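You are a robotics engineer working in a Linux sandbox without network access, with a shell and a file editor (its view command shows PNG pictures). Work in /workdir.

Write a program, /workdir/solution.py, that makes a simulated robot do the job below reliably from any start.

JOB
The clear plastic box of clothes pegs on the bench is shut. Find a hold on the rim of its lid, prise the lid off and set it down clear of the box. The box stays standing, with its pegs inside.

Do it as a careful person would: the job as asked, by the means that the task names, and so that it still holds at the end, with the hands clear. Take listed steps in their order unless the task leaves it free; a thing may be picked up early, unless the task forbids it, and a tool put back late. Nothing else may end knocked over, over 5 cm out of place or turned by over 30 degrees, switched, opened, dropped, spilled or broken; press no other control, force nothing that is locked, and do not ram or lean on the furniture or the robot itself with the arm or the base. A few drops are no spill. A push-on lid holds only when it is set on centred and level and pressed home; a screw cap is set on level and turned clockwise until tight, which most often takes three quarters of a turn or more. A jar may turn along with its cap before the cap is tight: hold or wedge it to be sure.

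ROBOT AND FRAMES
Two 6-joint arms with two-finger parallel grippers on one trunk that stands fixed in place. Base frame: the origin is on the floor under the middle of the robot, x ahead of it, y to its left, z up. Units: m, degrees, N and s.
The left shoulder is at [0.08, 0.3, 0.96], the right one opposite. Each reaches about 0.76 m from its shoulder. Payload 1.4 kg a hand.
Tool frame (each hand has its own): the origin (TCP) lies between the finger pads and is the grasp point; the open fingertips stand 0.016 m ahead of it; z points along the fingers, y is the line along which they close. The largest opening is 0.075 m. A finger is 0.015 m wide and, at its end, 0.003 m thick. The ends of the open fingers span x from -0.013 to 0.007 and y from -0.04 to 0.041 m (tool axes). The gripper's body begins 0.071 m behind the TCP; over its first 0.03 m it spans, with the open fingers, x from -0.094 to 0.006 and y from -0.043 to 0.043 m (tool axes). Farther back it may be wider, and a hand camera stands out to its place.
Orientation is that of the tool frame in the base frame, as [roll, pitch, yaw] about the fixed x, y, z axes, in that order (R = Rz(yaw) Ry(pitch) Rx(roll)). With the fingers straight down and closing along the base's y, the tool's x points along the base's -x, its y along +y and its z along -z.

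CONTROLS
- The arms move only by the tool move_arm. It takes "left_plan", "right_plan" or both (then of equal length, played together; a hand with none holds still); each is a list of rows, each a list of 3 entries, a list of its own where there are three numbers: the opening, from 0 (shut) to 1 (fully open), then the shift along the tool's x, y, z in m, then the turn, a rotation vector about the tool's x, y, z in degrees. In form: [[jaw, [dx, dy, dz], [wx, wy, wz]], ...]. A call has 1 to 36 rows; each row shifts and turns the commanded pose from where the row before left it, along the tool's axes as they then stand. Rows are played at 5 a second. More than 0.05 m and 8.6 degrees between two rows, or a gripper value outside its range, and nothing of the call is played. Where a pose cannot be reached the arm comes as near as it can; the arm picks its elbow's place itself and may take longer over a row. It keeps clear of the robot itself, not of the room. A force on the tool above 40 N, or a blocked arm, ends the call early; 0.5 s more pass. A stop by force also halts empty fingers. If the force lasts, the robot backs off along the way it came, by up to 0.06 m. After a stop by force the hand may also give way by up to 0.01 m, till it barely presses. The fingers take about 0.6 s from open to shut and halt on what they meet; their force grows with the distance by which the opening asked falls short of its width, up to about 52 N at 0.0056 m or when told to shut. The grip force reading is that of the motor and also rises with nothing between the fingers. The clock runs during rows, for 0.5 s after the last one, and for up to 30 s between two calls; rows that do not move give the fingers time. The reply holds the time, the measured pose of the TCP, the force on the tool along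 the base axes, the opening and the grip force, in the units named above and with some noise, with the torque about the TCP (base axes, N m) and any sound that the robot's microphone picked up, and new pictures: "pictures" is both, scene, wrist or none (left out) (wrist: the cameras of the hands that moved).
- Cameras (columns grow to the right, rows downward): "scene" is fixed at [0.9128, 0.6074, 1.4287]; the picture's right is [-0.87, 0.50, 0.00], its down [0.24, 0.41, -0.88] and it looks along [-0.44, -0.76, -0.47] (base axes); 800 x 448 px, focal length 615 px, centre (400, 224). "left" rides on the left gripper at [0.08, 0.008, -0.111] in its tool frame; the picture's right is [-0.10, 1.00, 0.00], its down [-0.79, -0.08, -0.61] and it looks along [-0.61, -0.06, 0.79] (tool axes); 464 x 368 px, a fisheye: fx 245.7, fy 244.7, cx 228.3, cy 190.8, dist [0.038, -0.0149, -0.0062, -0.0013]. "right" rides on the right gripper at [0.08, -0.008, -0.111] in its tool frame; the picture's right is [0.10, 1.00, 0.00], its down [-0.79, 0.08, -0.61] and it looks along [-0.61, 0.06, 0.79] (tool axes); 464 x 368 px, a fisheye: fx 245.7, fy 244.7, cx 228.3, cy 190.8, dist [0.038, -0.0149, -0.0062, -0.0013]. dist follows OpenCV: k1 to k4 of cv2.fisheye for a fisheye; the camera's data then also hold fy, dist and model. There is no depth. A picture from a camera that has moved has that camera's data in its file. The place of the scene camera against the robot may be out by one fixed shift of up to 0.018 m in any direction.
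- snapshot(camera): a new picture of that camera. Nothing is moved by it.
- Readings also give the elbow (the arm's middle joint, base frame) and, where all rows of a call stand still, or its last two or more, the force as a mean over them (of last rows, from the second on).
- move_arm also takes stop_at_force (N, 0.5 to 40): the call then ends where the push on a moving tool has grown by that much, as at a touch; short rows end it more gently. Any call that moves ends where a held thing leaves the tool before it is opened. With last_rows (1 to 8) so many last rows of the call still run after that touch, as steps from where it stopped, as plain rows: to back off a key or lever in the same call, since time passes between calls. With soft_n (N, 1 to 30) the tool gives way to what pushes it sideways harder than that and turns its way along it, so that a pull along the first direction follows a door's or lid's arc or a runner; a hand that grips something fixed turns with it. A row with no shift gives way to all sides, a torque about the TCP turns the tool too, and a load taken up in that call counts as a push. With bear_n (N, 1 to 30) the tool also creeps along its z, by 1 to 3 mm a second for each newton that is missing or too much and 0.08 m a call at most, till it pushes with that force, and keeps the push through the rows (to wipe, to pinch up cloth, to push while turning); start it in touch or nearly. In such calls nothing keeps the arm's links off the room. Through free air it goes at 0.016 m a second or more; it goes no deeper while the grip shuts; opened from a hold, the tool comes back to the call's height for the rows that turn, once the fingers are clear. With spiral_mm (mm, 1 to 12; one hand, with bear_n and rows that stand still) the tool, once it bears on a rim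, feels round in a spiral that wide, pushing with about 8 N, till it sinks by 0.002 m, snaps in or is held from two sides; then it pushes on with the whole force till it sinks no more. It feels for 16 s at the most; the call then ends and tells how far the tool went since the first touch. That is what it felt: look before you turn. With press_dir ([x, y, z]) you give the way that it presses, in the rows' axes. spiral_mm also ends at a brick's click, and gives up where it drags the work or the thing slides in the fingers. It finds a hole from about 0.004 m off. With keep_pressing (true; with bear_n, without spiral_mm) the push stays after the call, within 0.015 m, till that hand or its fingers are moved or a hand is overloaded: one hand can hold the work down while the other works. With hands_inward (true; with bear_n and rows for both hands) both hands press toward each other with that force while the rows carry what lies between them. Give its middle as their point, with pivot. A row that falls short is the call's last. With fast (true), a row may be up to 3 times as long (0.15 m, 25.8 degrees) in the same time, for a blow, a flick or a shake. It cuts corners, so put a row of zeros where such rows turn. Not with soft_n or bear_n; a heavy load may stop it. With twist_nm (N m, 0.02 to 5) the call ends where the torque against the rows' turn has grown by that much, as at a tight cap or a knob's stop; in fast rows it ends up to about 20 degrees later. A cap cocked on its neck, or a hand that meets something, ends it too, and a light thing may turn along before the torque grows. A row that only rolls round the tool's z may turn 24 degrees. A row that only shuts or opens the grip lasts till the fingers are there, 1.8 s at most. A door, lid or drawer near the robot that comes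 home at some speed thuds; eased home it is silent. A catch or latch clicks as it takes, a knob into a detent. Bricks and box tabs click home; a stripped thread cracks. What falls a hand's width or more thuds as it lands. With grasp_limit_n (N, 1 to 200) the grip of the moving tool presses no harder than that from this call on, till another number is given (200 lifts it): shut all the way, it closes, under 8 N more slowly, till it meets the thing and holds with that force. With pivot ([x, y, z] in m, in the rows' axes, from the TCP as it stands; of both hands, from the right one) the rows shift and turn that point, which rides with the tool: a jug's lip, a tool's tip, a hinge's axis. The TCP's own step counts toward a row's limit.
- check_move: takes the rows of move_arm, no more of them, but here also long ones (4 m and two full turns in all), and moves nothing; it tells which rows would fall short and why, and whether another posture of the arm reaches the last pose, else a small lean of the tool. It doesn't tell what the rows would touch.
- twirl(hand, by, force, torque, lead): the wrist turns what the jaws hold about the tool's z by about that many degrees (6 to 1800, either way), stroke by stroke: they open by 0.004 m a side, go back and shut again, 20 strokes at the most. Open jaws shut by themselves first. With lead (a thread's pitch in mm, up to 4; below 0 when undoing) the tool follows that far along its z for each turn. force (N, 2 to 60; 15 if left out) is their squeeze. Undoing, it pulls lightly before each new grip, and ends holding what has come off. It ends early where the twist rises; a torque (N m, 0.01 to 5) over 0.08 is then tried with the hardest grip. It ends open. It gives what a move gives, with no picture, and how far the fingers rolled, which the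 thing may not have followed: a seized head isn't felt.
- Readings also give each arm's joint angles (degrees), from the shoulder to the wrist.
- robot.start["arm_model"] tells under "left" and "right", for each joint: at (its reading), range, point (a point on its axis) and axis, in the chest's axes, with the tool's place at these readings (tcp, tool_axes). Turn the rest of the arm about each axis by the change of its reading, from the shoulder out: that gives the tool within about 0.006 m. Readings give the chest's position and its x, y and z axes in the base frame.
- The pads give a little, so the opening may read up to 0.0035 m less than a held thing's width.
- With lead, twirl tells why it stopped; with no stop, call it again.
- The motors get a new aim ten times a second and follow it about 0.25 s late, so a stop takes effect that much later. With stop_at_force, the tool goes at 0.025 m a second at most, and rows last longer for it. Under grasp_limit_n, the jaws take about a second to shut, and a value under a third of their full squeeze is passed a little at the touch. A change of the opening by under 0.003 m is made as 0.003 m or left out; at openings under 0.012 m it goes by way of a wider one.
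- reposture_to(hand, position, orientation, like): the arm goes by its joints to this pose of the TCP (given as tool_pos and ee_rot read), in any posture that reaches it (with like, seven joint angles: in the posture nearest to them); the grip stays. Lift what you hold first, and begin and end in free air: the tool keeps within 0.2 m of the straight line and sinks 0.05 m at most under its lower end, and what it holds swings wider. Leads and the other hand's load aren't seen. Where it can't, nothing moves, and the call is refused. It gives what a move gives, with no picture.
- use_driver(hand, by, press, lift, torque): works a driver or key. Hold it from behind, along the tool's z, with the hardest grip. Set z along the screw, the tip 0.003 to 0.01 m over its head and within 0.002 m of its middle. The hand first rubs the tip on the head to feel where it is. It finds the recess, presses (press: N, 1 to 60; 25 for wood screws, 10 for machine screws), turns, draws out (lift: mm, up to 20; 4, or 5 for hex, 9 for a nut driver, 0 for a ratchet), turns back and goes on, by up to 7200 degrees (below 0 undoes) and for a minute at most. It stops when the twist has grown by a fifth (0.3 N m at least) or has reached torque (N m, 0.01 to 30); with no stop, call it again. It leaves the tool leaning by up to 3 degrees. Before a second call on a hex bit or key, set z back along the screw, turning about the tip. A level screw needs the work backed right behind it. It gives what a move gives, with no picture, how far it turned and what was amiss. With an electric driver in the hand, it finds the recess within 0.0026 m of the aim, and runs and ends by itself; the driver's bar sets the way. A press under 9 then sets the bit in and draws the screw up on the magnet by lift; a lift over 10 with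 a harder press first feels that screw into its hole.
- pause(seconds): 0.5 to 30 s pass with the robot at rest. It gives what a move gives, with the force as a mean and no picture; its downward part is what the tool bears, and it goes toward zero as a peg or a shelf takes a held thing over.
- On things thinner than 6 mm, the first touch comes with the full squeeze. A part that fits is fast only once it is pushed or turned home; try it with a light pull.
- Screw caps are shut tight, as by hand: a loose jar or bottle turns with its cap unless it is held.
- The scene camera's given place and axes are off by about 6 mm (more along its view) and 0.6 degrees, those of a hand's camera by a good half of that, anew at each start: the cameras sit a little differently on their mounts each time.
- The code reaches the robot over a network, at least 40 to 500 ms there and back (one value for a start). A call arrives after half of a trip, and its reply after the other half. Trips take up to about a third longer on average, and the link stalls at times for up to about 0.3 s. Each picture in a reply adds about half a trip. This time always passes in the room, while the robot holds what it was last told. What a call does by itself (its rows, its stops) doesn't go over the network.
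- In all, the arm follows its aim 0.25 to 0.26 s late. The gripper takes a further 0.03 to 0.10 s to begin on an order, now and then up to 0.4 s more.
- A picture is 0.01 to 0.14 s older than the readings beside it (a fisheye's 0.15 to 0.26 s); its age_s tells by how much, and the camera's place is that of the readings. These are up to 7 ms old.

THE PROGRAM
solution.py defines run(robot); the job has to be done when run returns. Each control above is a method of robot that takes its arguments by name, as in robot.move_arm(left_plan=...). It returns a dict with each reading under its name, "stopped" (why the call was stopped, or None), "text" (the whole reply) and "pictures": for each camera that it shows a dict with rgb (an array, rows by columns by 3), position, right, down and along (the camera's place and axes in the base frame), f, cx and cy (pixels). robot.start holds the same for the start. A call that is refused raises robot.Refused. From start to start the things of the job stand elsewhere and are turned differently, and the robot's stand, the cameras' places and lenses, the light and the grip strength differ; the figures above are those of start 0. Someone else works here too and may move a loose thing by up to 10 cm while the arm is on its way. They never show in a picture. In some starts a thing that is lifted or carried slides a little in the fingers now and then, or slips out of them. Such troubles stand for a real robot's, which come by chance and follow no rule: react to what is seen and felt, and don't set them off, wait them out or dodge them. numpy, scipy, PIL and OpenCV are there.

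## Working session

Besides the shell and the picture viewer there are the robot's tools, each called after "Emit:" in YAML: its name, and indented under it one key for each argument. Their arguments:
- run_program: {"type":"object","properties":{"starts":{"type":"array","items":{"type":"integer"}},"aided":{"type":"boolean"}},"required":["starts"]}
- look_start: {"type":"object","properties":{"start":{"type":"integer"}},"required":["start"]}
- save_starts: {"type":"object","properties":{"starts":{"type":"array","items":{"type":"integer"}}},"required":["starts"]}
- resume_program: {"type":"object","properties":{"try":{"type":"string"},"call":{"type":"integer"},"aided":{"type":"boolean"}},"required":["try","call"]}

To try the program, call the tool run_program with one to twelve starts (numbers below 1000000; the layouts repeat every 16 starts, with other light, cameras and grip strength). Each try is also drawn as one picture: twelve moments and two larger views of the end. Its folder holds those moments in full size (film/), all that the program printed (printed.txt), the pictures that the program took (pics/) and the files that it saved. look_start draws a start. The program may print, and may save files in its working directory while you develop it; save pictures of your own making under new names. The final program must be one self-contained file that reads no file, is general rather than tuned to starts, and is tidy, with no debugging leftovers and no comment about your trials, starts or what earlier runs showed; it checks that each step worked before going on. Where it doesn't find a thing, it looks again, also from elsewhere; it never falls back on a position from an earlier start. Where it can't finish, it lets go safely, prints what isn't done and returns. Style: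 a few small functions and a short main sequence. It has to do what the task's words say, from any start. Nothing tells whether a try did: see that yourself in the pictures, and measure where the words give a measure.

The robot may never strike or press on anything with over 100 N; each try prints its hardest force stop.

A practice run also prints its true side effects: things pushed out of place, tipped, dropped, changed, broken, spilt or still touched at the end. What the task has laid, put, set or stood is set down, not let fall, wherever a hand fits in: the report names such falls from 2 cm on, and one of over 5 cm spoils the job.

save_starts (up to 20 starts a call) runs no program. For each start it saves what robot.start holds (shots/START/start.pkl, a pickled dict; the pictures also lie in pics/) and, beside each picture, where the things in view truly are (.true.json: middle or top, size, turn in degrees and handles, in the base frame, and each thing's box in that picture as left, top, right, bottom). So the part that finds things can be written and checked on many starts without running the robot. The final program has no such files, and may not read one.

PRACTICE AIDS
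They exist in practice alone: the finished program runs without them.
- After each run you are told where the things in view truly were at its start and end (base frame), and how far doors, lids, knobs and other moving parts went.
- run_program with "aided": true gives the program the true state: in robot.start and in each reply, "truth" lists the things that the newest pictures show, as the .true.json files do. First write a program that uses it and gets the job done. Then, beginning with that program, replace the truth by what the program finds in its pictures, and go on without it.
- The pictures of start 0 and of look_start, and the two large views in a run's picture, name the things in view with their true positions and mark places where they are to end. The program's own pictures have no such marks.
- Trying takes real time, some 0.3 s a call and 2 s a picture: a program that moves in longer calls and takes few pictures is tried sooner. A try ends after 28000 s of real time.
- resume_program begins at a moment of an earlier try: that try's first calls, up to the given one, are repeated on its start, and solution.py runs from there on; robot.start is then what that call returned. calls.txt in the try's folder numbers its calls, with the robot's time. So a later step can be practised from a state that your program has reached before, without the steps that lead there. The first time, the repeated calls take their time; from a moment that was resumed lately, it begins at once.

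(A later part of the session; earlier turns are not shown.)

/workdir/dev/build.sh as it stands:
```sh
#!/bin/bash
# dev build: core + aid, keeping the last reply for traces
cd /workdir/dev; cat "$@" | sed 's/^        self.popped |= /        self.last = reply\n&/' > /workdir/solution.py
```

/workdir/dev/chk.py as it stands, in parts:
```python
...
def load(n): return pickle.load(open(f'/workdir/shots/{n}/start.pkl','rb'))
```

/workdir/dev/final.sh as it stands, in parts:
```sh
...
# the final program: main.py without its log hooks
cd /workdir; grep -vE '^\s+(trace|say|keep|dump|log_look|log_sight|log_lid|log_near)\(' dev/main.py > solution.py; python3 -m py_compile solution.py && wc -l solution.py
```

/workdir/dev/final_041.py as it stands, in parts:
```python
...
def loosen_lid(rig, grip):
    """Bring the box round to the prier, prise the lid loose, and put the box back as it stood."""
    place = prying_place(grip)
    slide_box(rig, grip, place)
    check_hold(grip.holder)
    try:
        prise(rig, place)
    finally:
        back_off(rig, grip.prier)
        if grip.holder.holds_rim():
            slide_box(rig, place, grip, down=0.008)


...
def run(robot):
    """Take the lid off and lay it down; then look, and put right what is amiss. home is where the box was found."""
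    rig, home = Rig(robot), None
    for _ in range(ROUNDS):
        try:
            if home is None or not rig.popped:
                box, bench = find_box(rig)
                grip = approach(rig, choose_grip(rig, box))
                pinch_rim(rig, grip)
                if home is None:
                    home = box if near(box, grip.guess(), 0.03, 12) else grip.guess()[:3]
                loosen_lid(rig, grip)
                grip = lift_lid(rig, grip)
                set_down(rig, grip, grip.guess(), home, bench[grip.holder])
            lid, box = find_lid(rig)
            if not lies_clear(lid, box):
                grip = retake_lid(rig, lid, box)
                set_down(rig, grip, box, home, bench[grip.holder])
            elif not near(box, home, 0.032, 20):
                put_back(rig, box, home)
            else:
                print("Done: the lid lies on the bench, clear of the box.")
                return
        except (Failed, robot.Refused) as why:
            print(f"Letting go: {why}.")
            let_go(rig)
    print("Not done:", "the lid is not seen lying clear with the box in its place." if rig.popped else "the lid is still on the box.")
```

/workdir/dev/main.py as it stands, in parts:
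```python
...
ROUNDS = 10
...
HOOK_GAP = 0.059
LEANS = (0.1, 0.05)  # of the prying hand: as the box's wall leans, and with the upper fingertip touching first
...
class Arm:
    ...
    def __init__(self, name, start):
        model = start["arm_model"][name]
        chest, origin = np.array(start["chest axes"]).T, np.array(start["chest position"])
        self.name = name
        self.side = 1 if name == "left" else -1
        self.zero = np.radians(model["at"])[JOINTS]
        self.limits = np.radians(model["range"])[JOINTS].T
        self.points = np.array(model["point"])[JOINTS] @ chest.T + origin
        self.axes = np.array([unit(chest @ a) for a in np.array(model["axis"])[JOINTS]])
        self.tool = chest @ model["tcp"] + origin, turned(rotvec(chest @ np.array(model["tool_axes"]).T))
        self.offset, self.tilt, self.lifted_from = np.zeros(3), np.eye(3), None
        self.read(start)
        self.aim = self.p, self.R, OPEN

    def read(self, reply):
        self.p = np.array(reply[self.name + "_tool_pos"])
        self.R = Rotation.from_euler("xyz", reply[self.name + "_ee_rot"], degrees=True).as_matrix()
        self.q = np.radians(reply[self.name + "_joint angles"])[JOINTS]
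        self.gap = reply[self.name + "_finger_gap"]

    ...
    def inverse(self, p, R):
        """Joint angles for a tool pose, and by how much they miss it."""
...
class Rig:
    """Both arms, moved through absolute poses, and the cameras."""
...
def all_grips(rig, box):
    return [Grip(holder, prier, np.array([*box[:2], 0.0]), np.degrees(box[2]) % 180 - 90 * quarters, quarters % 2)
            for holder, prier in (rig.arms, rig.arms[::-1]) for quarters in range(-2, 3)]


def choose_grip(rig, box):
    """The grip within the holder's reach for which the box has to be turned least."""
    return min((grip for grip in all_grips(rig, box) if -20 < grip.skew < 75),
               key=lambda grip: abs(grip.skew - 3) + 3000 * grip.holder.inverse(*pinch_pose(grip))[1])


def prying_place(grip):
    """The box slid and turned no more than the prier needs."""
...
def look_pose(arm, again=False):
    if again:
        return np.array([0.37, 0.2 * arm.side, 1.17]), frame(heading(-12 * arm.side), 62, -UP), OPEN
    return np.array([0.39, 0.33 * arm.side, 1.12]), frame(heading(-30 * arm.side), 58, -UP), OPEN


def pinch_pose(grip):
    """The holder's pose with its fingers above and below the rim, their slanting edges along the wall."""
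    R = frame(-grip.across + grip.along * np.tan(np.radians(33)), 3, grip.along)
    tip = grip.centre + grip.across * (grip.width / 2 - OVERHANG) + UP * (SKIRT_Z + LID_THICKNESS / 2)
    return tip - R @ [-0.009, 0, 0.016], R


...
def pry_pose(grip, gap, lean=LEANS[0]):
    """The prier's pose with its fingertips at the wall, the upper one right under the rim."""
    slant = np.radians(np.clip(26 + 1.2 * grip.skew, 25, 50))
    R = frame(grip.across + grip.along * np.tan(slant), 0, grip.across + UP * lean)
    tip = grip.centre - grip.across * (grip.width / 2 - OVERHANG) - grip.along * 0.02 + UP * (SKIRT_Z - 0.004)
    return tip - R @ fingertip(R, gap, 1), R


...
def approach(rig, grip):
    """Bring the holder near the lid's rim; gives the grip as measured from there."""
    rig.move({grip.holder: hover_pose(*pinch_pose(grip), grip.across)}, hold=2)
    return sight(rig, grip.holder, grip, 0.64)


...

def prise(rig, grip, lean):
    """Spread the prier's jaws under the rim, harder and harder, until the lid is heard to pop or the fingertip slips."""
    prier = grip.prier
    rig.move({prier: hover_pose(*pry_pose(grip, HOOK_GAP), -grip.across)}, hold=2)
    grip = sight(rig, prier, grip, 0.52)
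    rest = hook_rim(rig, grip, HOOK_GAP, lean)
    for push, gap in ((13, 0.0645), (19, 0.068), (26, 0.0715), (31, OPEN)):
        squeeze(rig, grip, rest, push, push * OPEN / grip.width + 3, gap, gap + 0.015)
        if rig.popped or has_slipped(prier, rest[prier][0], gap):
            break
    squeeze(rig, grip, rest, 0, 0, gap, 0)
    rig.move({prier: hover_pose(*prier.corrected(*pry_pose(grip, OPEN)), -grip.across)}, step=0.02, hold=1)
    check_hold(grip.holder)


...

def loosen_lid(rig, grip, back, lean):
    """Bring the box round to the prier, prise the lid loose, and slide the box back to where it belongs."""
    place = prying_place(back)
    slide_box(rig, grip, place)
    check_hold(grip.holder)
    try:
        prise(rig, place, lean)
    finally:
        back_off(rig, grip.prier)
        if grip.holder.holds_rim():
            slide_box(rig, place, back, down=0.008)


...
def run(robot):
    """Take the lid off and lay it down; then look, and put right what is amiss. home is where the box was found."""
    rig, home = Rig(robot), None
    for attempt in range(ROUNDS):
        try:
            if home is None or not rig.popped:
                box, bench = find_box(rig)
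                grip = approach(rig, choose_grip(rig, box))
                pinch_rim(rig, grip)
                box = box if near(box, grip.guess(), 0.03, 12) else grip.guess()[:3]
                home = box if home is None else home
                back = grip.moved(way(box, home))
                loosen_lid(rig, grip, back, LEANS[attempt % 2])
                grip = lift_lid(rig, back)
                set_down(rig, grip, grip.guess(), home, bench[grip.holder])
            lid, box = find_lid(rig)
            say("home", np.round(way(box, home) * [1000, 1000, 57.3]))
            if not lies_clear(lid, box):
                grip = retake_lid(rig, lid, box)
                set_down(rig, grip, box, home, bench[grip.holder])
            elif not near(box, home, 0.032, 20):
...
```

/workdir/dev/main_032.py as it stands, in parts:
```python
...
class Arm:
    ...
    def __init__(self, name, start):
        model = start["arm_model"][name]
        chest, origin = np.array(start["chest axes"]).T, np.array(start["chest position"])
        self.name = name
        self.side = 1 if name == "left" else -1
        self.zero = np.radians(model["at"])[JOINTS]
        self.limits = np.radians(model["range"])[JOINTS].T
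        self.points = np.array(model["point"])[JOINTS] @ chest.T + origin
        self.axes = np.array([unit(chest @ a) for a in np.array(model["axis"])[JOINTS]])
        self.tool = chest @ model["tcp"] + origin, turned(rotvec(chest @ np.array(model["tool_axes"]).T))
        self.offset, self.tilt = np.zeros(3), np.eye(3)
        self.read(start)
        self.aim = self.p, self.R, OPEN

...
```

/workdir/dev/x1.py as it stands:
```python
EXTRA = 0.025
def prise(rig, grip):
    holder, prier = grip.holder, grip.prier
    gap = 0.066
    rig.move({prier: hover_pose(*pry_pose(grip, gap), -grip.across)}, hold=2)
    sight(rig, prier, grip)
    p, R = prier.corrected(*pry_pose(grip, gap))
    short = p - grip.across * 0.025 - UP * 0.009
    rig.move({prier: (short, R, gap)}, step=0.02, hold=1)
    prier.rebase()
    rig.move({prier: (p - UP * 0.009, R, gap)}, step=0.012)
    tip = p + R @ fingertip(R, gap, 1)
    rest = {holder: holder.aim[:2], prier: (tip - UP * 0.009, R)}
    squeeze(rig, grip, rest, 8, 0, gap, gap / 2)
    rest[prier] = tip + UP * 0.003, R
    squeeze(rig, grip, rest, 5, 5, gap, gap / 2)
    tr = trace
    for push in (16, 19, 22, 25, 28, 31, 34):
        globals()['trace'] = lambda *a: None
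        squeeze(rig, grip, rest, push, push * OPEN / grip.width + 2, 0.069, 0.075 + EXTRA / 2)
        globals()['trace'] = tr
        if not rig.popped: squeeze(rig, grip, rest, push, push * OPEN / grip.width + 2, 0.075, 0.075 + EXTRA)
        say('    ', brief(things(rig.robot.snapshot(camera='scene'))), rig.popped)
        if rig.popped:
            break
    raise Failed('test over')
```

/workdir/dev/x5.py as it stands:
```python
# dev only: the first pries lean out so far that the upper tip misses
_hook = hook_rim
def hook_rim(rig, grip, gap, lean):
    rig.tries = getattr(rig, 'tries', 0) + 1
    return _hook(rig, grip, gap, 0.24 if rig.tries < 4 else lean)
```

Emit:
run_program:
  starts: [9,3,0]
  aided: true

```text
start 9: the program ran to its end; ended at 280 s after 170 calls; force stops 0; side effects: none; picture: runs/048_start9/film.png
truly, at the start (base frame, m): storage box middle [0.583, 0.19, 0.897], turned -33.0 degrees; peg jaw middle [0.516, 0.181, 0.844], turned to -0.0 degrees (shut 0.0, open 14.0); clothes peg middle [0.517, 0.174, 0.844], turned 53.0 degrees; peg jaw middle [0.569, 0.263, 0.844], turned to -0.0 degrees (shut 0.0, open 14.0); clothes peg middle [0.572, 0.256, 0.844], turned 60.0 degrees; peg jaw middle [0.537, 0.17, 0.844], turned to -0.0 degrees (shut 0.0, open 14.0); clothes peg middle [0.539, 0.164, 0.844], turned 60.0 degrees; peg jaw middle [0.586, 0.245, 0.844], turned to -0.0 degrees (shut 0.0, open 14.0); clothes peg middle [0.588, 0.238, 0.844], turned 58.0 degrees; peg jaw middle [0.559, 0.16, 0.844], turned to -0.0 degrees (shut 0.0, open 14.0); clothes peg middle [0.561, 0.153, 0.844], turned 58.0 degrees; peg jaw middle [0.608, 0.234, 0.844], turned to -0.0 degrees (shut 0.0, open 14.0); storage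 box lid middle [0.583, 0.19, 0.96], turned -33.0 degrees; clothes peg middle [0.61, 0.227, 0.844], turned 56.0 degrees; peg jaw middle [0.576, 0.142, 0.844], turned to -0.0 degrees (shut 0.0, open 14.0); peg jaw middle [0.63, 0.223, 0.844], turned to -0.0 degrees (shut 0.0, open 14.0)
truly, at the end (base frame, m): storage box middle [0.578, 0.186, 0.897], turned -37.0 degrees; peg jaw middle [0.508, 0.183, 0.844], turned to -0.0 degrees (shut 0.0, open 14.0); peg jaw middle [0.568, 0.262, 0.844], turned to -0.0 degrees (shut 0.0, open 14.0); clothes peg middle [0.51, 0.176, 0.844], turned 50.0 degrees; clothes peg middle [0.57, 0.256, 0.844], turned 55.0 degrees; peg jaw middle [0.528, 0.171, 0.844], turned to -0.0 degrees (shut 0.0, open 14.0); peg jaw middle [0.585, 0.242, 0.844], turned to -0.0 degrees (shut 0.0, open 14.0); clothes peg middle [0.53, 0.164, 0.844], turned 57.0 degrees; clothes peg middle [0.587, 0.235, 0.844], turned 54.0 degrees; peg jaw middle [0.55, 0.158, 0.844], turned to -0.0 degrees (shut 0.0, open 14.0); peg jaw middle [0.607, 0.229, 0.844], turned to -0.0 degrees (shut 0.0, open 14.0); clothes peg middle [0.552, 0.151, 0.844], turned 54.0 degrees; clothes peg middle [0.608, 0.222, 0.844], turned 51.0 degrees; peg jaw middle [0.567, 0.138, 0.844], turned to -0.0 degrees (shut 0.0, open 14.0); peg jaw middle [0.629, 0.216, 0.844], turned to -0.0 degrees (shut 0.0, open 14.0); clothes peg middle [0.568, 0.131, 0.844], turned 53.0 degrees
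truly, parts that move: peg jaw turns from 0 (shut) to 14 (open) degrees: -0 at the start, -0 to -0 on the way, -0 at the end; peg jaw turns from 0 (shut) to 14 (open) degrees: -0 at the start, -0 to -0 on the way, -0 at the end; peg jaw turns from 0 (shut) to 14 (open) degrees: -0 at the start, -0 to -0 on the way, -0 at the end; peg jaw turns from 0 (shut) to 14 (open) degrees: -0 at the start, -0 to -0 on the way, -0 at the end; peg jaw turns from 0 (shut) to 14 (open) degrees: -0 at the start, -0 to -0 on the way, -0 at the end; peg jaw turns from 0 (shut) to 14 (open) degrees: -0 at the start, -0 to -0 on the way, -0 at the end; peg jaw turns from 0 (shut) to 14 (open) degrees: -0 at the start, -0 to -0 on the way, -0 at the end; peg jaw turns from 0 (shut) to 14 (open) degrees: -0 at the start, -0 to -0 on the way, -0 at the end
Letting go: the lid is still fast on the box.
Letting go: the lid is still fast on the box.
Letting go: the lid is still fast on the box.
Done: the lid lies on the bench, clear of the box.

start 3: the program ran to its end; ended at 325 s after 205 calls; force stops 0; side effects: none; picture: runs/048_start3/film.png
truly, at the start (base frame, m): storage box middle [0.564, -0.076, 0.897], turned -11.0 degrees; peg jaw middle [0.505, -0.109, 0.844], turned to -0.0 degrees (shut 0.0, open 14.0); clothes peg middle [0.509, -0.115, 0.844], turned 75.0 degrees; peg jaw middle [0.528, -0.112, 0.844], turned to -0.0 degrees (shut 0.0, open 14.0); clothes peg middle [0.533, -0.117, 0.844], turned 82.0 degrees; peg jaw middle [0.553, -0.113, 0.844], turned to -0.0 degrees (shut 0.0, open 14.0); clothes peg middle [0.557, -0.119, 0.844], turned 80.0 degrees; peg jaw middle [0.575, -0.124, 0.844], turned to -0.0 degrees (shut 0.0, open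 14.0); clothes peg middle [0.58, -0.129, 0.844], turned 78.0 degrees; peg jaw middle [0.6, -0.125, 0.844], turned to -0.0 degrees (shut 0.0, open 14.0); clothes peg middle [0.604, -0.131, 0.844], turned 76.0 degrees; storage box lid middle [0.564, -0.076, 0.96], turned -11.0 degrees; peg jaw middle [0.524, -0.014, 0.844], turned to -0.0 degrees (shut 0.0, open 14.0); peg jaw middle [0.547, -0.024, 0.844], turned to -0.0 degrees (shut 0.0, open 14.0); clothes peg middle [0.529, -0.019, 0.844], turned 82.0 degrees; clothes peg middle [0.551, -0.03, 0.844], turned 80.0 degrees
truly, at the end (base frame, m): storage box middle [0.559, -0.072, 0.897], turned -7.0 degrees; peg jaw middle [0.502, -0.112, 0.844], turned to -0.0 degrees (shut 0.0, open 14.0); clothes peg middle [0.506, -0.117, 0.844], turned 80.0 degrees; peg jaw middle [0.526, -0.112, 0.844], turned to -0.0 degrees (shut 0.0, open 14.0); clothes peg middle [0.531, -0.117, 0.844], turned 86.0 degrees; storage box lid middle [0.641, -0.408, 0.842], turned -75.0 degrees; peg jaw middle [0.551, -0.112, 0.844], turned to -0.0 degrees (shut 0.0, open 14.0); clothes peg middle [0.556, -0.117, 0.844], turned 84.0 degrees; peg jaw middle [0.576, -0.121, 0.844], turned to -0.0 degrees (shut 0.0, open 14.0); clothes peg middle [0.58, -0.126, 0.844], turned 83.0 degrees; peg jaw middle [0.601, -0.122, 0.844], turned to -0.0 degrees (shut 0.0, open 14.0); clothes peg middle [0.605, -0.128, 0.844], turned 80.0 degrees; peg jaw middle [0.514, -0.01, 0.844], turned to -0.0 degrees (shut 0.0, open 14.0); peg jaw middle [0.538, -0.019, 0.844], turned to -0.0 degrees (shut 0.0, open 14.0); clothes peg middle [0.519, -0.015, 0.844], turned 86.0 degrees; clothes peg middle [0.543, -0.025, 0.844], turned 84.0 degrees
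truly, parts that move: peg jaw turns from 0 (shut) to 14 (open) degrees: -0 at the start, -0 to -0 on the way, -0 at the end; peg jaw turns from 0 (shut) to 14 (open) degrees: -0 at the start, -0 to -0 on the way, -0 at the end; peg jaw turns from 0 (shut) to 14 (open) degrees: -0 at the start, -0 to -0 on the way, -0 at the end; peg jaw turns from 0 (shut) to 14 (open) degrees: -0 at the start, -0 to -0 on the way, -0 at the end; peg jaw turns from 0 (shut) to 14 (open) degrees: -0 at the start, -0 to -0 on the way, -0 at the end; peg jaw turns from 0 (shut) to 14 (open) degrees: -0 at the start, -0 to -0 on the way, -0 at the end; peg jaw turns from 0 (shut) to 14 (open) degrees: -0 at the start, -0 to -0 on the way, -0 at the end; peg jaw turns from 0 (shut) to 14 (open) degrees: -0 at the start, -0 to -0 on the way, -0 at the end
Letting go: the lid is still fast on the box.
Letting go: the lid is still fast on the box.
Letting go: the lid is still fast on the box.
Letting go: the lid is still fast on the box.
Done: the lid lies on the bench, clear of the box.

start 0: the program ran to its end; ended at 290 s after 176 calls; force stops 0; side effects: none; picture: runs/048_start0/film.png
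truly, at the start (base frame, m): storage box middle [0.609, -0.072, 0.897], turned 122.0 degrees; peg jaw middle [0.591, -0.144, 0.844], turned to -0.0 degrees (shut 0.0, open 14.0); clothes peg middle [0.591, -0.137, 0.844], turned -145.0 degrees; peg jaw middle [0.583, -0.12, 0.844], turned to -0.0 degrees (shut 0.0, open 14.0); clothes peg middle [0.584, -0.113, 0.844], turned -147.0 degrees; peg jaw middle [0.568, -0.101, 0.844], turned to -0.0 degrees (shut 0.0, open 14.0); clothes peg middle [0.569, -0.094, 0.844], turned -149.0 degrees; peg jaw middle [0.552, -0.082, 0.844], turned to -0.0 degrees (shut 0.0, open 14.0); clothes peg middle [0.554, -0.075, 0.844], turned -151.0 degrees; peg jaw middle [0.545, -0.059, 0.844], turned to -0.0 degrees (shut 0.0, open 14.0); clothes peg middle [0.546, -0.052, 0.844], turned -153.0 degrees; storage box lid middle [0.609, -0.072, 0.96], turned 122.0 degrees; peg jaw middle [0.674, -0.092, 0.844], turned to -0.0 degrees (shut 0.0, open 14.0); peg jaw middle [0.659, -0.074, 0.844], turned to -0.0 degrees (shut 0.0, open 14.0); clothes peg middle [0.675, -0.086, 0.844], turned -152.0 degrees; clothes peg middle [0.66, -0.067, 0.844], turned -145.0 degrees
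truly, at the end (base frame, m): storage box middle [0.606, -0.09, 0.897], turned 106.0 degrees; storage box lid middle [0.581, 0.295, 0.842], turned 174.0 degrees; peg jaw middle [0.564, -0.154, 0.844], turned to -0.0 degrees (shut 0.0, open 14.0); clothes peg middle [0.567, -0.147, 0.844], turned -162.0 degrees; peg jaw middle [0.566, -0.124, 0.844], turned to -0.0 degrees (shut 0.0, open 14.0); clothes peg middle [0.569, -0.118, 0.844], turned -165.0 degrees; peg jaw middle [0.556, -0.103, 0.844], turned to -0.0 degrees (shut 0.0, open 14.0); clothes peg middle [0.559, -0.096, 0.844], turned -165.0 degrees; peg jaw middle [0.546, -0.08, 0.844], turned to -0.0 degrees (shut 0.0, open 14.0); clothes peg middle [0.549, -0.074, 0.844], turned -167.0 degrees; peg jaw middle [0.545, -0.054, 0.844], turned to -0.0 degrees (shut 0.0, open 14.0); clothes peg middle [0.548, -0.048, 0.844], turned -169.0 degrees; peg jaw middle [0.663, -0.127, 0.844], turned to -0.0 degrees (shut 0.0, open 14.0); clothes peg middle [0.667, -0.121, 0.844], turned -168.0 degrees
truly, parts that move: peg jaw turns from 0 (shut) to 14 (open) degrees: -0 at the start, -0 to -0 on the way, -0 at the end; peg jaw turns from 0 (shut) to 14 (open) degrees: -0 at the start, -0 to -0 on the way, -0 at the end; peg jaw turns from 0 (shut) to 14 (open) degrees: -0 at the start, -0 to -0 on the way, -0 at the end; peg jaw turns from 0 (shut) to 14 (open) degrees: -0 at the start, -0 to -0 on the way, -0 at the end; peg jaw turns from 0 (shut) to 14 (open) degrees: -0 at the start, -0 to -0 on the way, -0 at the end; peg jaw turns from 0 (shut) to 14 (open) degrees: -0 at the start, -0 to -0 on the way, -0 at the end; peg jaw turns from 0 (shut) to 14 (open) degrees: -0 at the start, -0 to -0 on the way,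 -0 at the end; peg jaw turns from 0 (shut) to 14 (open) degrees: -0 at the start, -0 to -0 on the way, -0 at the end
Letting go: the lid is still fast on the box.
Letting go: the lid is still fast on the box.
Letting go: the lid is still fast on the box.
Done: the lid lies on the bench, clear of the box.
```

```bash
cd /workdir; for s in 9 3 0; do echo "== $s"; grep -E '^(N13|N19|N26|N31|likeness|look|home)' runs/048_start$s/say.txt | awk '{if($1=="look"){print "look",$2,$3,$4,$5,$6} else if($1 ~ /^N/){print $1,$4,$5,$6,$8,$10,$15,$16,$17,$18} else print}' | xargs -d'\n' printf '%s | ' | sed 's/look/\nlook/g'; echo; done
```

```text
== 9

look box [583, 190, 897] -33 | N13 n-97 t-26 z961 9.8 64.2/1     | N19 n-93 t-33 z967 8.7 68.4/1     | likeness 0.98 | 
look box [579, 185, 897] -38 | N13 n-93 t-24 z962 10.0 65.0/0     | likeness 0.98 | 
look box [581, 191, 897] -35 | N13 n-90 t-22 z962 11.6 64.5/0     | N19 n-87 t-24 z967 10.7 67.9/1     | N26 n-74 t-47 z975 7.7 72.8/5     | likeness 0.98 | 
look box [576, 178, 897] -43 | N13 n-84 t-22 z958 3.6 64.2/0 POP heard: pop  | likeness -0.1 | 
look box [578, 186, 897] -37 | home [ 7. 10.  7.] | 
== 3

look box [564, -76, 897] -11 | N13 n-113 t-25 z959 10.7 64.9/0     | N19 n-106 t-33 z963 9.7 67.8/0     | N26 n-87 t-51 z977 8.7 71.8/0     | likeness 0.83 | 
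look box [546, -77, 897] 0 | N13 n-146 t-29 z942 0.4 64.7/0     | likeness 0.97 | 
look box [559, -75, 897] -16 | N13 n-114 t-21 z958 11.3 64.6/0     | N19 n-107 t-30 z962 10.4 67.4/0     | N26 n-88 t-47 z978 9.1 71.4/0     | likeness 0.84 | 
look box [545, -80, 897] 1 | N13 n-146 t-27 z957 0.0 64.6/0     | likeness 0.98 | 
look box [556, -75, 897] -14 | N13 n-110 t-22 z956 6.1 64.8/1 POP heard: pop  | likeness 0.01 | 
look box [559, -72, 897] -7 | home [10. -4. -4.] | 
== 0

look box [609, -72, 897] 122 | N13 n-88 t-18 z956 12.7 64.4/1     | N19 n-86 t-19 z961 12.4 68.7/1     | likeness 0.97 | 
look box [603, -72, 897] 118 | N13 n-90 t-18 z958 12.1 65.0/1     | N19 n-89 t-19 z962 11.8 67.9/0 right hand out of | N26 n-87 t-22 z966 11.2 70.8/0     | N31 n-89 t-28 z966 9.7 75.1/0 stopped in row 4 | likeness 0.95 | 
look box [584, -81, 897] 112 | N13 n-92 t-18 z958 12.7 65.0/0     | N19 n-90 t-19 z962 12.6 67.9/0     | N26 n-80 t-36 z967 10.7 72.2/1     | likeness 0.95 | 
look box [598, -83, 897] 112 | N13 n-79 t-20 z952 2.8 63.2/0     | N19 n-77 t-21 z956 3.1 68.4/2 POP heard: pop  | likeness 0.19 | 
look box [606, -90, 897] 106 | home [ 2. 14. 17.] | 
```

```bash
cd /workdir && grep -E '^(slid|short|sight)' runs/048_start3/say.txt | sed -n 7,12p | cut -c1-220; cat > dev/t35.py <<'E'
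# joint margins of the chosen grip over many placements
import sys,pickle,types; sys.path.insert(0,'/workdir/dev')
from main import *
start=pickle.load(open('shots/0/start.pkl','rb'))
rig=Rig(types.SimpleNamespace(start=start))
for a in rig.arms: a.q=a.inverse(*look_pose(a)[:2])[0]
def margins(g):
    pl=prying_place(g); out=[]
    for arm,pose in ((g.prier,pry_pose(pl,HOOK_GAP)),(g.holder,pinch_pose(g)),(g.holder,pinch_pose(pl))):
        q,miss=arm.inverse(*pose); m=np.degrees(np.minimum(q-arm.limits[0],arm.limits[1]-q))
        out.append((m.min()-miss*500,int(m.argmin()),np.degrees(q[4]),np.linalg.norm(pose[0]-arm.points[0])))
    return pl,out
if __name__=='__main__':
    print(np.degrees(rig.arms[0].limits).round())
    for x in (0.55,0.58,0.62,0.67):
        print('x',x,'  rows y, columns yaw 0..165: prier margin/holder margin')
        for y in (0,0.05,0.1,0.15,0.2):
            row=[]
            for yaw in range(0,180,15):
                g=choose_grip(rig,np.array([x,y,np.radians(yaw)])); pl,o=margins(g)
                row.append(f"{g.holder.name[0]}{g.crosswise}{o[0][0]:3.0f}/{min(o[1][0],o[2][0]):<3.0f}")
            print(f'{y:4}',*row)
    print('the layouts')
    import json,glob
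    for n in range(16):
        f=glob.glob(f'shots/{n}/pics/*scene.true.json') or glob.glob(f'shots/{n}/*scene.true.json')
        T=json.load(open(f[0])); T=T['things'] if isinstance(T,dict) else T
        t=[t for t in T if t['name']=='storage box'][0]; g=choose_grip(rig,np.array([*t['centre'][:2],np.radians(t['yaw'])])); pl,o=margins(g)
        print(n,t['centre'][:2],t['yaw'],g.holder.name[0],g.crosswise,f'skew {g.skew:.0f}',[f'{m[0]:.0f}j{m[1]}' for m in o])
E
time python3 dev/t35.py
```

```text
sight left s0.88 e[-7.  0.] 1.2 tilt[-1.  -3.4] dz-2
short gap 44.6 off [-2. -2.  2.]  
slid -10 [21.  1.] w0.236 left gap 12.7 box [550, -82, 898] -15 t0 lid [550, -82, 960] -15 t0 
sight right s0.75 e[-12.   2.] -5.4 tilt[-1.2 -5.1] dz-8
short gap 12.7 off [  7. -15.  15.]   right hand out of reach, approached as far as the arm can: row 4 (row 4: joint 4 at its end (1 is at the shoulder); short by 0.005 m and 2.0 degrees)
slid -2 [0. 0.] w0.236 left gap 12.7 box [549, -84, 898] -17 t1 lid [548, -83, 961] -18 t1 
[[-148.  -88.    2.  -88.    2. -118.]
 [ 173.  118.  175.   88.  178.  118.]]
x 0.55   rows y, columns yaw 0..165: prier margin/holder margin
   0 r1 15/21  l1 17/14  l1 17/11  r0 17/17  r0 17/14  r0 17/15  r0 15/22  l0 17/15  l0 17/14  l0 17/17  r1 17/11  r1 17/14 
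0.05 r1 12/22  l1 18/13  l1 18/8   l1 18/9   r0 12/18  r0 12/18  r0 12/23  l0 18/14  l0 18/11  l0 18/12  r1 12/14  r1 12/16 
 0.1 r1  8/24  l1 17/13  l1 18/7   l1 18/6   r0  8/22  r0  8/21  r0  8/24  l0 17/13  l0 18/9   l0 18/9   r1  8/19  r1  8/19 
0.15 r1  6/23  r1  4/23  l1 18/6   l1 18/3   l1 18/7   r0  5/24  r0  5/24  r0  4/23  l0 18/8   l0 18/6   l0 18/10  r1  6/23 
 0.2 r1  4/23  r1  4/23  l1 18/7   l1 18/2   l1 18/3   r0  4/23  r0  4/23  r0  4/23  l0 18/8   l0 18/5   l0 18/6   r1  4/23 
x 0.58   rows y, columns yaw 0..165: prier margin/holder margin
   0 l1 15/23  l1 18/17  l1 18/14  r0 18/19  r0 18/17  r0 18/19  l0 15/23  l0 18/19  l0 18/17  l0 18/19  r1 18/14  r1 18/17 
0.05 r1 17/23  l1 18/16  l1 18/12  l1 18/12  r0 17/21  r0 17/21  r0 17/24  l0 18/18  l0 18/14  l0 18/15  r1 18/17  r1 18/19 
 0.1 r1 14/23  l1 17/17  l1 18/10  l1 18/9   r0 14/24  r0 14/24  r0 14/24  l0 17/17  l0 18/12  l0 18/12  r1 14/22  r1 14/22 
0.15 r1 12/23  r1 10/22  l1 18/10  l1 18/7   l1 18/10  r0 11/24  r0 11/24  r0 10/23  l0 18/11  l0 18/10  l0 18/13  r1 12/23 
 0.2 r1 10/23  r1 10/23  l1 18/11  l1 18/6   l1 18/7   r0  9/23  r0  9/23  r0  9/23  l0 18/12  l0 18/8   l0 18/10  r1 10/23 
x 0.62   rows y, columns yaw 0..165: prier margin/holder margin
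   0 l1 15/23  l1 18/22  l1 18/19  r0 18/23  r0 18/22  r0 18/24  l0 15/23  l0 18/24  l0 18/22  l0 18/24  r1 18/19  r1 18/22 
0.05 r1 17/23  l1 18/22  l1 18/16  l1 18/16  r0 18/24  r0 18/24  r0 17/24  l0 18/23  l0 18/19  l0 18/20  r1 18/22  r1 18/23 
 0.1 r1 18/23  l1 18/22  l1 18/15  l1 18/13  r0 18/24  r0 18/24  r0 18/24  l0 18/22  l0 18/17  l0 18/16  r1 18/23  r1 18/23 
0.15 r1 18/23  l1 18/22  l1 18/15  l1 18/12  l1 18/14  r0 18/24  r0 18/24  l0 18/22  l0 18/16  l0 18/14  r1 18/23  r1 18/23 
 0.2 r1 18/23  r1 17/23  l1 18/16  l1 18/11  l1 18/11  r0 17/23  r0 17/23  r0 17/23  l0 18/17  l0 18/13  l0 18/14  r1 18/23 
x 0.67   rows y, columns yaw 0..165: prier margin/holder margin
   0 l1 15/22  l1 18/24  l1 18/24  r0 18/24  r0 18/24  r0 18/24  l0 15/23  l0 18/24  l0 18/24  l0 18/24  r1 18/24  r1 18/24 
0.05 r1 17/23  l1 18/24  l1 18/23  l1 18/22  r0 18/24  r0 18/24  r0 17/23  l0 18/24  l0 18/24  l0 18/24  r1 18/23  r1 18/23 
 0.1 r1 18/23  l1 18/23  l1 18/22  l1 18/19  r0 18/24  r0 18/24  r0 18/24  l0 18/24  l0 18/24  l0 18/23  r1 18/23  r1 18/23 
0.15 r1 18/23  l1 18/23  l1 18/21  l1 18/18  r0 18/24  r0 18/24  r0 18/24  l0 18/23  l0 18/23  l0 18/21  r1 18/23  r1 18/23 
 0.2 r1 18/23  r1 17/23  l1 18/22  l1 18/17  l1 18/17  r0 18/23  r0 18/23  r0 17/23  l0 18/23  l0 18/20  l0 18/20  r1 18/23 
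the layouts
0 [0.609, -0.072] 122.0 l 0 skew 39 ['18j5', '26j3', '24j5']
1 [0.616, 0.006] -15.0 r 1 skew 16 ['18j5', '22j3', '24j5']
2 [0.59, 0.149] 104.0 r 0 skew 2 ['12j3', '23j5', '23j5']
3 [0.564, -0.076] -11.0 r 1 skew 3 ['16j5', '17j3', '17j3']
4 [0.586, -0.089] 112.0 l 0 skew 31 ['15j3', '24j3', '24j5']
5 [0.583, -0.004] -119.0 r 0 skew 29 ['18j5', '17j3', '22j3']
6 [0.601, -0.016] -70.0 l 0 skew 22 ['18j5', '21j3', '24j5']
7 [0.665, -0.1] -93.0 l 0 skew 6 ['18j5', '24j5', '24j5']
8 [0.581, 0.037] -166.0 l 1 skew 10 ['18j5', '17j3', '19j3']
9 [0.583, 0.19] -33.0 l 0 skew 37 ['18j5', '10j3', '15j3']
10 [0.617, -0.063] 98.0 l 0 skew 14 ['18j5', '25j5', '24j5']
11 [0.663, -0.084] -87.0 l 0 skew 11 ['18j5', '24j5', '24j5']
12 [0.593, 0.051] -151.0 l 1 skew 24 ['18j5', '13j3', '19j3']
13 [0.597, 0.148] 178.0 r 1 skew 17 ['15j3', '24j5', '23j5']
14 [0.605, -0.108] -38.0 r 1 skew 27 ['18j5', '11j3', '18j3']
15 [0.56, 0.026] 0.0 r 1 skew 3 ['15j3', '23j3', '23j3']
real	0m3.101s
user	0m2.702s
sys	0m0.111s
```

```bash
cd /workdir && python3 - <<'E'
s=open('dev/main.py').read()
def rep(a,b):
    global s
    assert s.count(a)==1,(s.count(a),a)
    s=s.replace(a,b)
rep('''        self.offset, self.tilt, self.lifted_from = np.zeros(3), np.eye(3), None
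''','''        self.offset, self.tilt = np.zeros(3), np.eye(3)
        self.lifted_from, self.attempts = None, 0
''')
rep('''    """The grip within the holder's reach for which the box has to be turned least."""
    return min((grip for grip in all_grips(rig, box) if -20 < grip.skew < 75),
               key=lambda grip: abs(grip.skew - 3) + 3000 * grip.holder.inverse(*pinch_pose(grip))[1])
''','''    """The grip within reach for which the box has to be turned least; a holder that has failed gives way to the other."""
    def cost(grip):
        return abs(grip.skew - 3) + 3000 * grip.holder.inverse(*pinch_pose(grip))[1] + 25 * grip.holder.attempts

    return min((grip for grip in all_grips(rig, box) if -8 < grip.skew < 75), key=cost)
''')
rep('''    """Bring the holder near the lid's rim; gives the grip as measured from there."""
''','''    """Bring the holder near the lid's rim; gives the grip as measured from there."""
    grip.holder.attempts += 1
''')
rep("def prise(rig, grip, lean):","def prise(rig, grip):")
rep("    rest = hook_rim(rig, grip, HOOK_GAP, lean)","    rest = hook_rim(rig, grip, HOOK_GAP, LEANS[(grip.holder.attempts - 1) % 2])")
rep("def loosen_lid(rig, grip, back, lean):","def loosen_lid(rig, grip, back):")
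rep("        prise(rig, place, lean)\n","        prise(rig, place)\n")
rep("loosen_lid(rig, grip, back, LEANS[attempt % 2])","loosen_lid(rig, grip, back)")
rep("    for attempt in range(ROUNDS):","    for _ in range(ROUNDS):")
open('dev/main.py','w').write(s)
E
sed -i 's/rig.tries < 4/rig.tries < 3/' dev/x5.py; python3 dev/t35.py | tail -16 | cut -c1-50 | xargs -d'\n' printf '%s; '
dev/build.sh main.py aid.py x5.py && python3 -m py_compile solution.py
```

```text
0 [0.609, -0.072] 122.0 l 0 skew 39 ['18j5', '26j3; 1 [0.616, 0.006] -15.0 r 1 skew 16 ['18j5', '22j3'; 2 [0.59, 0.149] 104.0 r 0 skew 2 ['12j3', '23j5', ; 3 [0.564, -0.076] -11.0 r 1 skew 3 ['16j5', '17j3'; 4 [0.586, -0.089] 112.0 l 0 skew 31 ['15j3', '24j3; 5 [0.583, -0.004] -119.0 r 0 skew 29 ['18j5', '17j; 6 [0.601, -0.016] -70.0 l 0 skew 22 ['18j5', '21j3; 7 [0.665, -0.1] -93.0 l 0 skew 6 ['18j5', '24j5', ; 8 [0.581, 0.037] -166.0 l 1 skew 10 ['18j5', '17j3; 9 [0.583, 0.19] -33.0 l 0 skew 37 ['18j5', '10j3',; 10 [0.617, -0.063] 98.0 l 0 skew 14 ['18j5', '25j5; 11 [0.663, -0.084] -87.0 l 0 skew 11 ['18j5', '24j; 12 [0.593, 0.051] -151.0 l 1 skew 24 ['18j5', '13j; 13 [0.597, 0.148] 178.0 r 1 skew 17 ['15j3', '24j5; 14 [0.605, -0.108] -38.0 r 1 skew 27 ['18j5', '11j; 15 [0.56, 0.026] 0.0 r 1 skew 3 ['15j3', '23j3', '; 
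```

Emit:
run_program:
  starts: [9,3,14]
  aided: true

```text
start 9: the program ran to its end; ended at 221 s after 133 calls; force stops 0; side effects: none; picture: runs/049_start9/film.png
truly, at the start (base frame, m): storage box middle [0.583, 0.19, 0.897], turned -33.0 degrees; peg jaw middle [0.516, 0.181, 0.844], turned to -0.0 degrees (shut 0.0, open 14.0); clothes peg middle [0.517, 0.174, 0.844], turned 53.0 degrees; peg jaw middle [0.569, 0.263, 0.844], turned to -0.0 degrees (shut 0.0, open 14.0); clothes peg middle [0.572, 0.256, 0.844], turned 60.0 degrees; peg jaw middle [0.537, 0.17, 0.844], turned to -0.0 degrees (shut 0.0, open 14.0); clothes peg middle [0.539, 0.164, 0.844], turned 60.0 degrees; peg jaw middle [0.586, 0.245, 0.844], turned to -0.0 degrees (shut 0.0, open 14.0); clothes peg middle [0.588, 0.238, 0.844], turned 58.0 degrees; peg jaw middle [0.559, 0.16, 0.844], turned to -0.0 degrees (shut 0.0, open 14.0); clothes peg middle [0.561, 0.153, 0.844], turned 58.0 degrees; peg jaw middle [0.608, 0.234, 0.844], turned to -0.0 degrees (shut 0.0, open 14.0); storage box lid middle [0.583, 0.19, 0.96], turned -33.0 degrees; clothes peg middle [0.61, 0.227, 0.844], turned 56.0 degrees; peg jaw middle [0.576, 0.142, 0.844], turned to -0.0 degrees (shut 0.0, open 14.0); peg jaw middle [0.63, 0.223, 0.844], turned to -0.0 degrees (shut 0.0, open 14.0)
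truly, at the end (base frame, m): storage box middle [0.584, 0.187, 0.897], turned -40.0 degrees; peg jaw middle [0.515, 0.186, 0.844], turned to -0.0 degrees (shut 0.0, open 14.0); clothes peg middle [0.516, 0.179, 0.844], turned 47.0 degrees; peg jaw middle [0.579, 0.262, 0.844], turned to -0.0 degrees (shut 0.0, open 14.0); clothes peg middle [0.581, 0.255, 0.844], turned 53.0 degrees; peg jaw middle [0.535, 0.172, 0.844], turned to -0.0 degrees (shut 0.0, open 14.0); clothes peg middle [0.537, 0.165, 0.844], turned 54.0 degrees; peg jaw middle [0.594, 0.241, 0.844], turned to -0.0 degrees (shut 0.0, open 14.0); clothes peg middle [0.595, 0.234, 0.844], turned 52.0 degrees; peg jaw middle [0.557, 0.159, 0.844], turned to -0.0 degrees (shut 0.0, open 14.0); clothes peg middle [0.558, 0.152, 0.844], turned 52.0 degrees; peg jaw middle [0.615, 0.229, 0.844], turned to -0.0 degrees (shut 0.0, open 14.0); clothes peg middle [0.617, 0.222, 0.844], turned 49.0 degrees; peg jaw middle [0.572, 0.138, 0.844], turned to -0.0 degrees (shut 0.0, open 14.0); clothes peg middle [0.573, 0.131, 0.844], turned 50.0 degrees; peg jaw middle [0.637, 0.214, 0.844], turned to -0.0 degrees (shut 0.0, open 14.0)
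truly, parts that move: peg jaw turns from 0 (shut) to 14 (open) degrees: -0 at the start, -0 to -0 on the way, -0 at the end; peg jaw turns from 0 (shut) to 14 (open) degrees: -0 at the start, -0 to -0 on the way, -0 at the end; peg jaw turns from 0 (shut) to 14 (open) degrees: -0 at the start, -0 to -0 on the way, -0 at the end; peg jaw turns from 0 (shut) to 14 (open) degrees: -0 at the start, -0 to -0 on the way, -0 at the end; peg jaw turns from 0 (shut) to 14 (open) degrees: -0 at the start, -0 to -0 on the way, -0 at the end; peg jaw turns from 0 (shut) to 14 (open) degrees: -0 at the start, -0 to -0 on the way, -0 at the end; peg jaw turns from 0 (shut) to 14 (open) degrees: -0 at the start, -0 to -0 on the way, -0 at the end; peg jaw turns from 0 (shut) to 14 (open) degrees: -0 at the start, -0 to -0 on the way, -0 at the end
Letting go: the lid is still fast on the box.
Letting go: the lid is still fast on the box.
Done: the lid lies on the bench, clear of the box.

start 3: the program ran to its end; ended at 196 s after 124 calls; force stops 0; side effects: none; picture: runs/049_start3/film.png
truly, at the start (base frame, m): storage box middle [0.564, -0.076, 0.897], turned -11.0 degrees; peg jaw middle [0.505, -0.109, 0.844], turned to -0.0 degrees (shut 0.0, open 14.0); clothes peg middle [0.509, -0.115, 0.844], turned 75.0 degrees; peg jaw middle [0.528, -0.112, 0.844], turned to -0.0 degrees (shut 0.0, open 14.0); clothes peg middle [0.533, -0.117, 0.844], turned 82.0 degrees; peg jaw middle [0.553, -0.113, 0.844], turned to -0.0 degrees (shut 0.0, open 14.0); clothes peg middle [0.557, -0.119, 0.844], turned 80.0 degrees; peg jaw middle [0.575, -0.124, 0.844], turned to -0.0 degrees (shut 0.0, open 14.0); clothes peg middle [0.58, -0.129, 0.844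], turned 78.0 degrees; peg jaw middle [0.6, -0.125, 0.844], turned to -0.0 degrees (shut 0.0, open 14.0); clothes peg middle [0.604, -0.131, 0.844], turned 76.0 degrees; storage box lid middle [0.564, -0.076, 0.96], turned -11.0 degrees; peg jaw middle [0.524, -0.014, 0.844], turned to -0.0 degrees (shut 0.0, open 14.0); peg jaw middle [0.547, -0.024, 0.844], turned to -0.0 degrees (shut 0.0, open 14.0); clothes peg middle [0.529, -0.019, 0.844], turned 82.0 degrees; clothes peg middle [0.551, -0.03, 0.844], turned 80.0 degrees
truly, at the end (base frame, m): storage box middle [0.562, -0.075, 0.897], turned -9.0 degrees; peg jaw middle [0.504, -0.113, 0.844], turned to -0.0 degrees (shut 0.0, open 14.0); clothes peg middle [0.508, -0.118, 0.844], turned 77.0 degrees; peg jaw middle [0.528, -0.114, 0.844], turned to -0.0 degrees (shut 0.0, open 14.0); clothes peg middle [0.533, -0.119, 0.844], turned 84.0 degrees; peg jaw middle [0.553, -0.115, 0.844], turned to -0.0 degrees (shut 0.0, open 14.0); clothes peg middle [0.557, -0.12, 0.844], turned 82.0 degrees; storage box lid middle [0.644, -0.416, 0.842], turned -80.0 degrees; peg jaw middle [0.576, -0.124, 0.844], turned to -0.0 degrees (shut 0.0, open 14.0); clothes peg middle [0.58, -0.13, 0.844], turned 80.0 degrees; peg jaw middle [0.601, -0.126, 0.844], turned to -0.0 degrees (shut 0.0, open 14.0); clothes peg middle [0.605, -0.131, 0.844], turned 78.0 degrees; peg jaw middle [0.521, -0.014, 0.844], turned to -0.0 degrees (shut 0.0, open 14.0); peg jaw middle [0.543, -0.024, 0.844], turned to -0.0 degrees (shut 0.0, open 14.0); clothes peg middle [0.526, -0.02, 0.844], turned 83.0 degrees; clothes peg middle [0.548, -0.03, 0.844], turned 82.0 degrees
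truly, parts that move: peg jaw turns from 0 (shut) to 14 (open) degrees: -0 at the start, -0 to -0 on the way, -0 at the end; peg jaw turns from 0 (shut) to 14 (open) degrees: -0 at the start, -0 to -0 on the way, -0 at the end; peg jaw turns from 0 (shut) to 14 (open) degrees: -0 at the start, -0 to -0 on the way, -0 at the end; peg jaw turns from 0 (shut) to 14 (open) degrees: -0 at the start, -0 to -0 on the way, -0 at the end; peg jaw turns from 0 (shut) to 14 (open) degrees: -0 at the start, -0 to -0 on the way, -0 at the end; peg jaw turns from 0 (shut) to 14 (open) degrees: -0 at the start, -0 to -0 on the way, -0 at the end; peg jaw turns from 0 (shut) to 14 (open) degrees: -0 at the start, -0 to -0 on the way, -0 at the end; peg jaw turns from 0 (shut) to 14 (open) degrees: -0 at the start, -0 to -0 on the way, -0 at the end
Letting go: the lid is still fast on the box.
Letting go: the lid is still fast on the box.
Done: the lid lies on the bench, clear of the box.

start 14: the program ran to its end; ended at 209 s after 132 calls; force stops 0; side effects: none; picture: runs/049_start14/film.png
truly, at the start (base frame, m): storage box middle [0.605, -0.108, 0.897], turned -38.0 degrees; clothes peg middle [0.538, -0.119, 0.844], turned 49.0 degrees; peg jaw middle [0.537, -0.112, 0.844], turned to -0.0 degrees (shut 0.0, open 14.0); peg jaw middle [0.557, -0.124, 0.844], turned to -0.0 degrees (shut 0.0, open 14.0); clothes peg middle [0.559, -0.131, 0.844], turned 56.0 degrees; peg jaw middle [0.594, -0.156, 0.844], turned to -0.0 degrees (shut 0.0, open 14.0); peg jaw middle [0.578, -0.136, 0.844], turned to -0.0 degrees (shut 0.0, open 14.0); clothes peg middle [0.595, -0.163, 0.844], turned 52.0 degrees; clothes peg middle [0.58, -0.143, 0.844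], turned 54.0 degrees; peg jaw middle [0.615, -0.168, 0.844], turned to -0.0 degrees (shut 0.0, open 14.0); clothes peg middle [0.616, -0.175, 0.844], turned 50.0 degrees; storage box lid middle [0.605, -0.108, 0.96], turned -38.0 degrees; peg jaw middle [0.612, -0.054, 0.844], turned to -0.0 degrees (shut 0.0, open 14.0); clothes peg middle [0.614, -0.061, 0.844], turned 53.0 degrees; peg jaw middle [0.633, -0.066, 0.844], turned to -0.0 degrees (shut 0.0, open 14.0); clothes peg middle [0.599, -0.041, 0.844], turned 55.0 degrees
truly, at the end (base frame, m): storage box middle [0.616, -0.109, 0.897], turned -42.0 degrees; storage box lid middle [0.577, 0.255, 0.842], turned 4.0 degrees; clothes peg middle [0.548, -0.116, 0.844], turned 45.0 degrees; peg jaw middle [0.547, -0.109, 0.844], turned to -0.0 degrees (shut 0.0, open 14.0); clothes peg middle [0.569, -0.13, 0.844], turned 52.0 degrees; peg jaw middle [0.567, -0.123, 0.844], turned to -0.0 degrees (shut 0.0, open 14.0); peg jaw middle [0.602, -0.159, 0.844], turned to -0.0 degrees (shut 0.0, open 14.0); clothes peg middle [0.603, -0.166, 0.844], turned 48.0 degrees; peg jaw middle [0.588, -0.138, 0.844], turned to -0.0 degrees (shut 0.0, open 14.0); clothes peg middle [0.589, -0.145, 0.844], turned 50.0 degrees; peg jaw middle [0.623, -0.174, 0.844], turned to -0.0 degrees (shut 0.0, open 14.0); clothes peg middle [0.623, -0.181, 0.844], turned 46.0 degrees
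truly, parts that move: peg jaw turns from 0 (shut) to 14 (open) degrees: -0 at the start, -0 to -0 on the way, -0 at the end; peg jaw turns from 0 (shut) to 14 (open) degrees: -0 at the start, -0 to -0 on the way, -0 at the end; peg jaw turns from 0 (shut) to 14 (open) degrees: -0 at the start, -0 to -0 on the way, -0 at the end; peg jaw turns from 0 (shut) to 14 (open) degrees: -0 at the start, -0 to -0 on the way, -0 at the end; peg jaw turns from 0 (shut) to 14 (open) degrees: -0 at the start, -0 to -0 on the way, -0 at the end; peg jaw turns from 0 (shut) to 14 (open) degrees: -0 at the start, -0 to -0 on the way, -0 at the end; peg jaw turns from 0 (shut) to 14 (open) degrees: -0 at the start, -0 to -0 on the way, -0 at the end; peg jaw turns from 0 (shut) to 14 (open) degrees: -0 at the start, -0 to -0 on the way, -0 at the end
Letting go: the lid is still fast on the box.
Letting go: the lid is still fast on the box.
Done: the lid lies on the bench, clear of the box.
```

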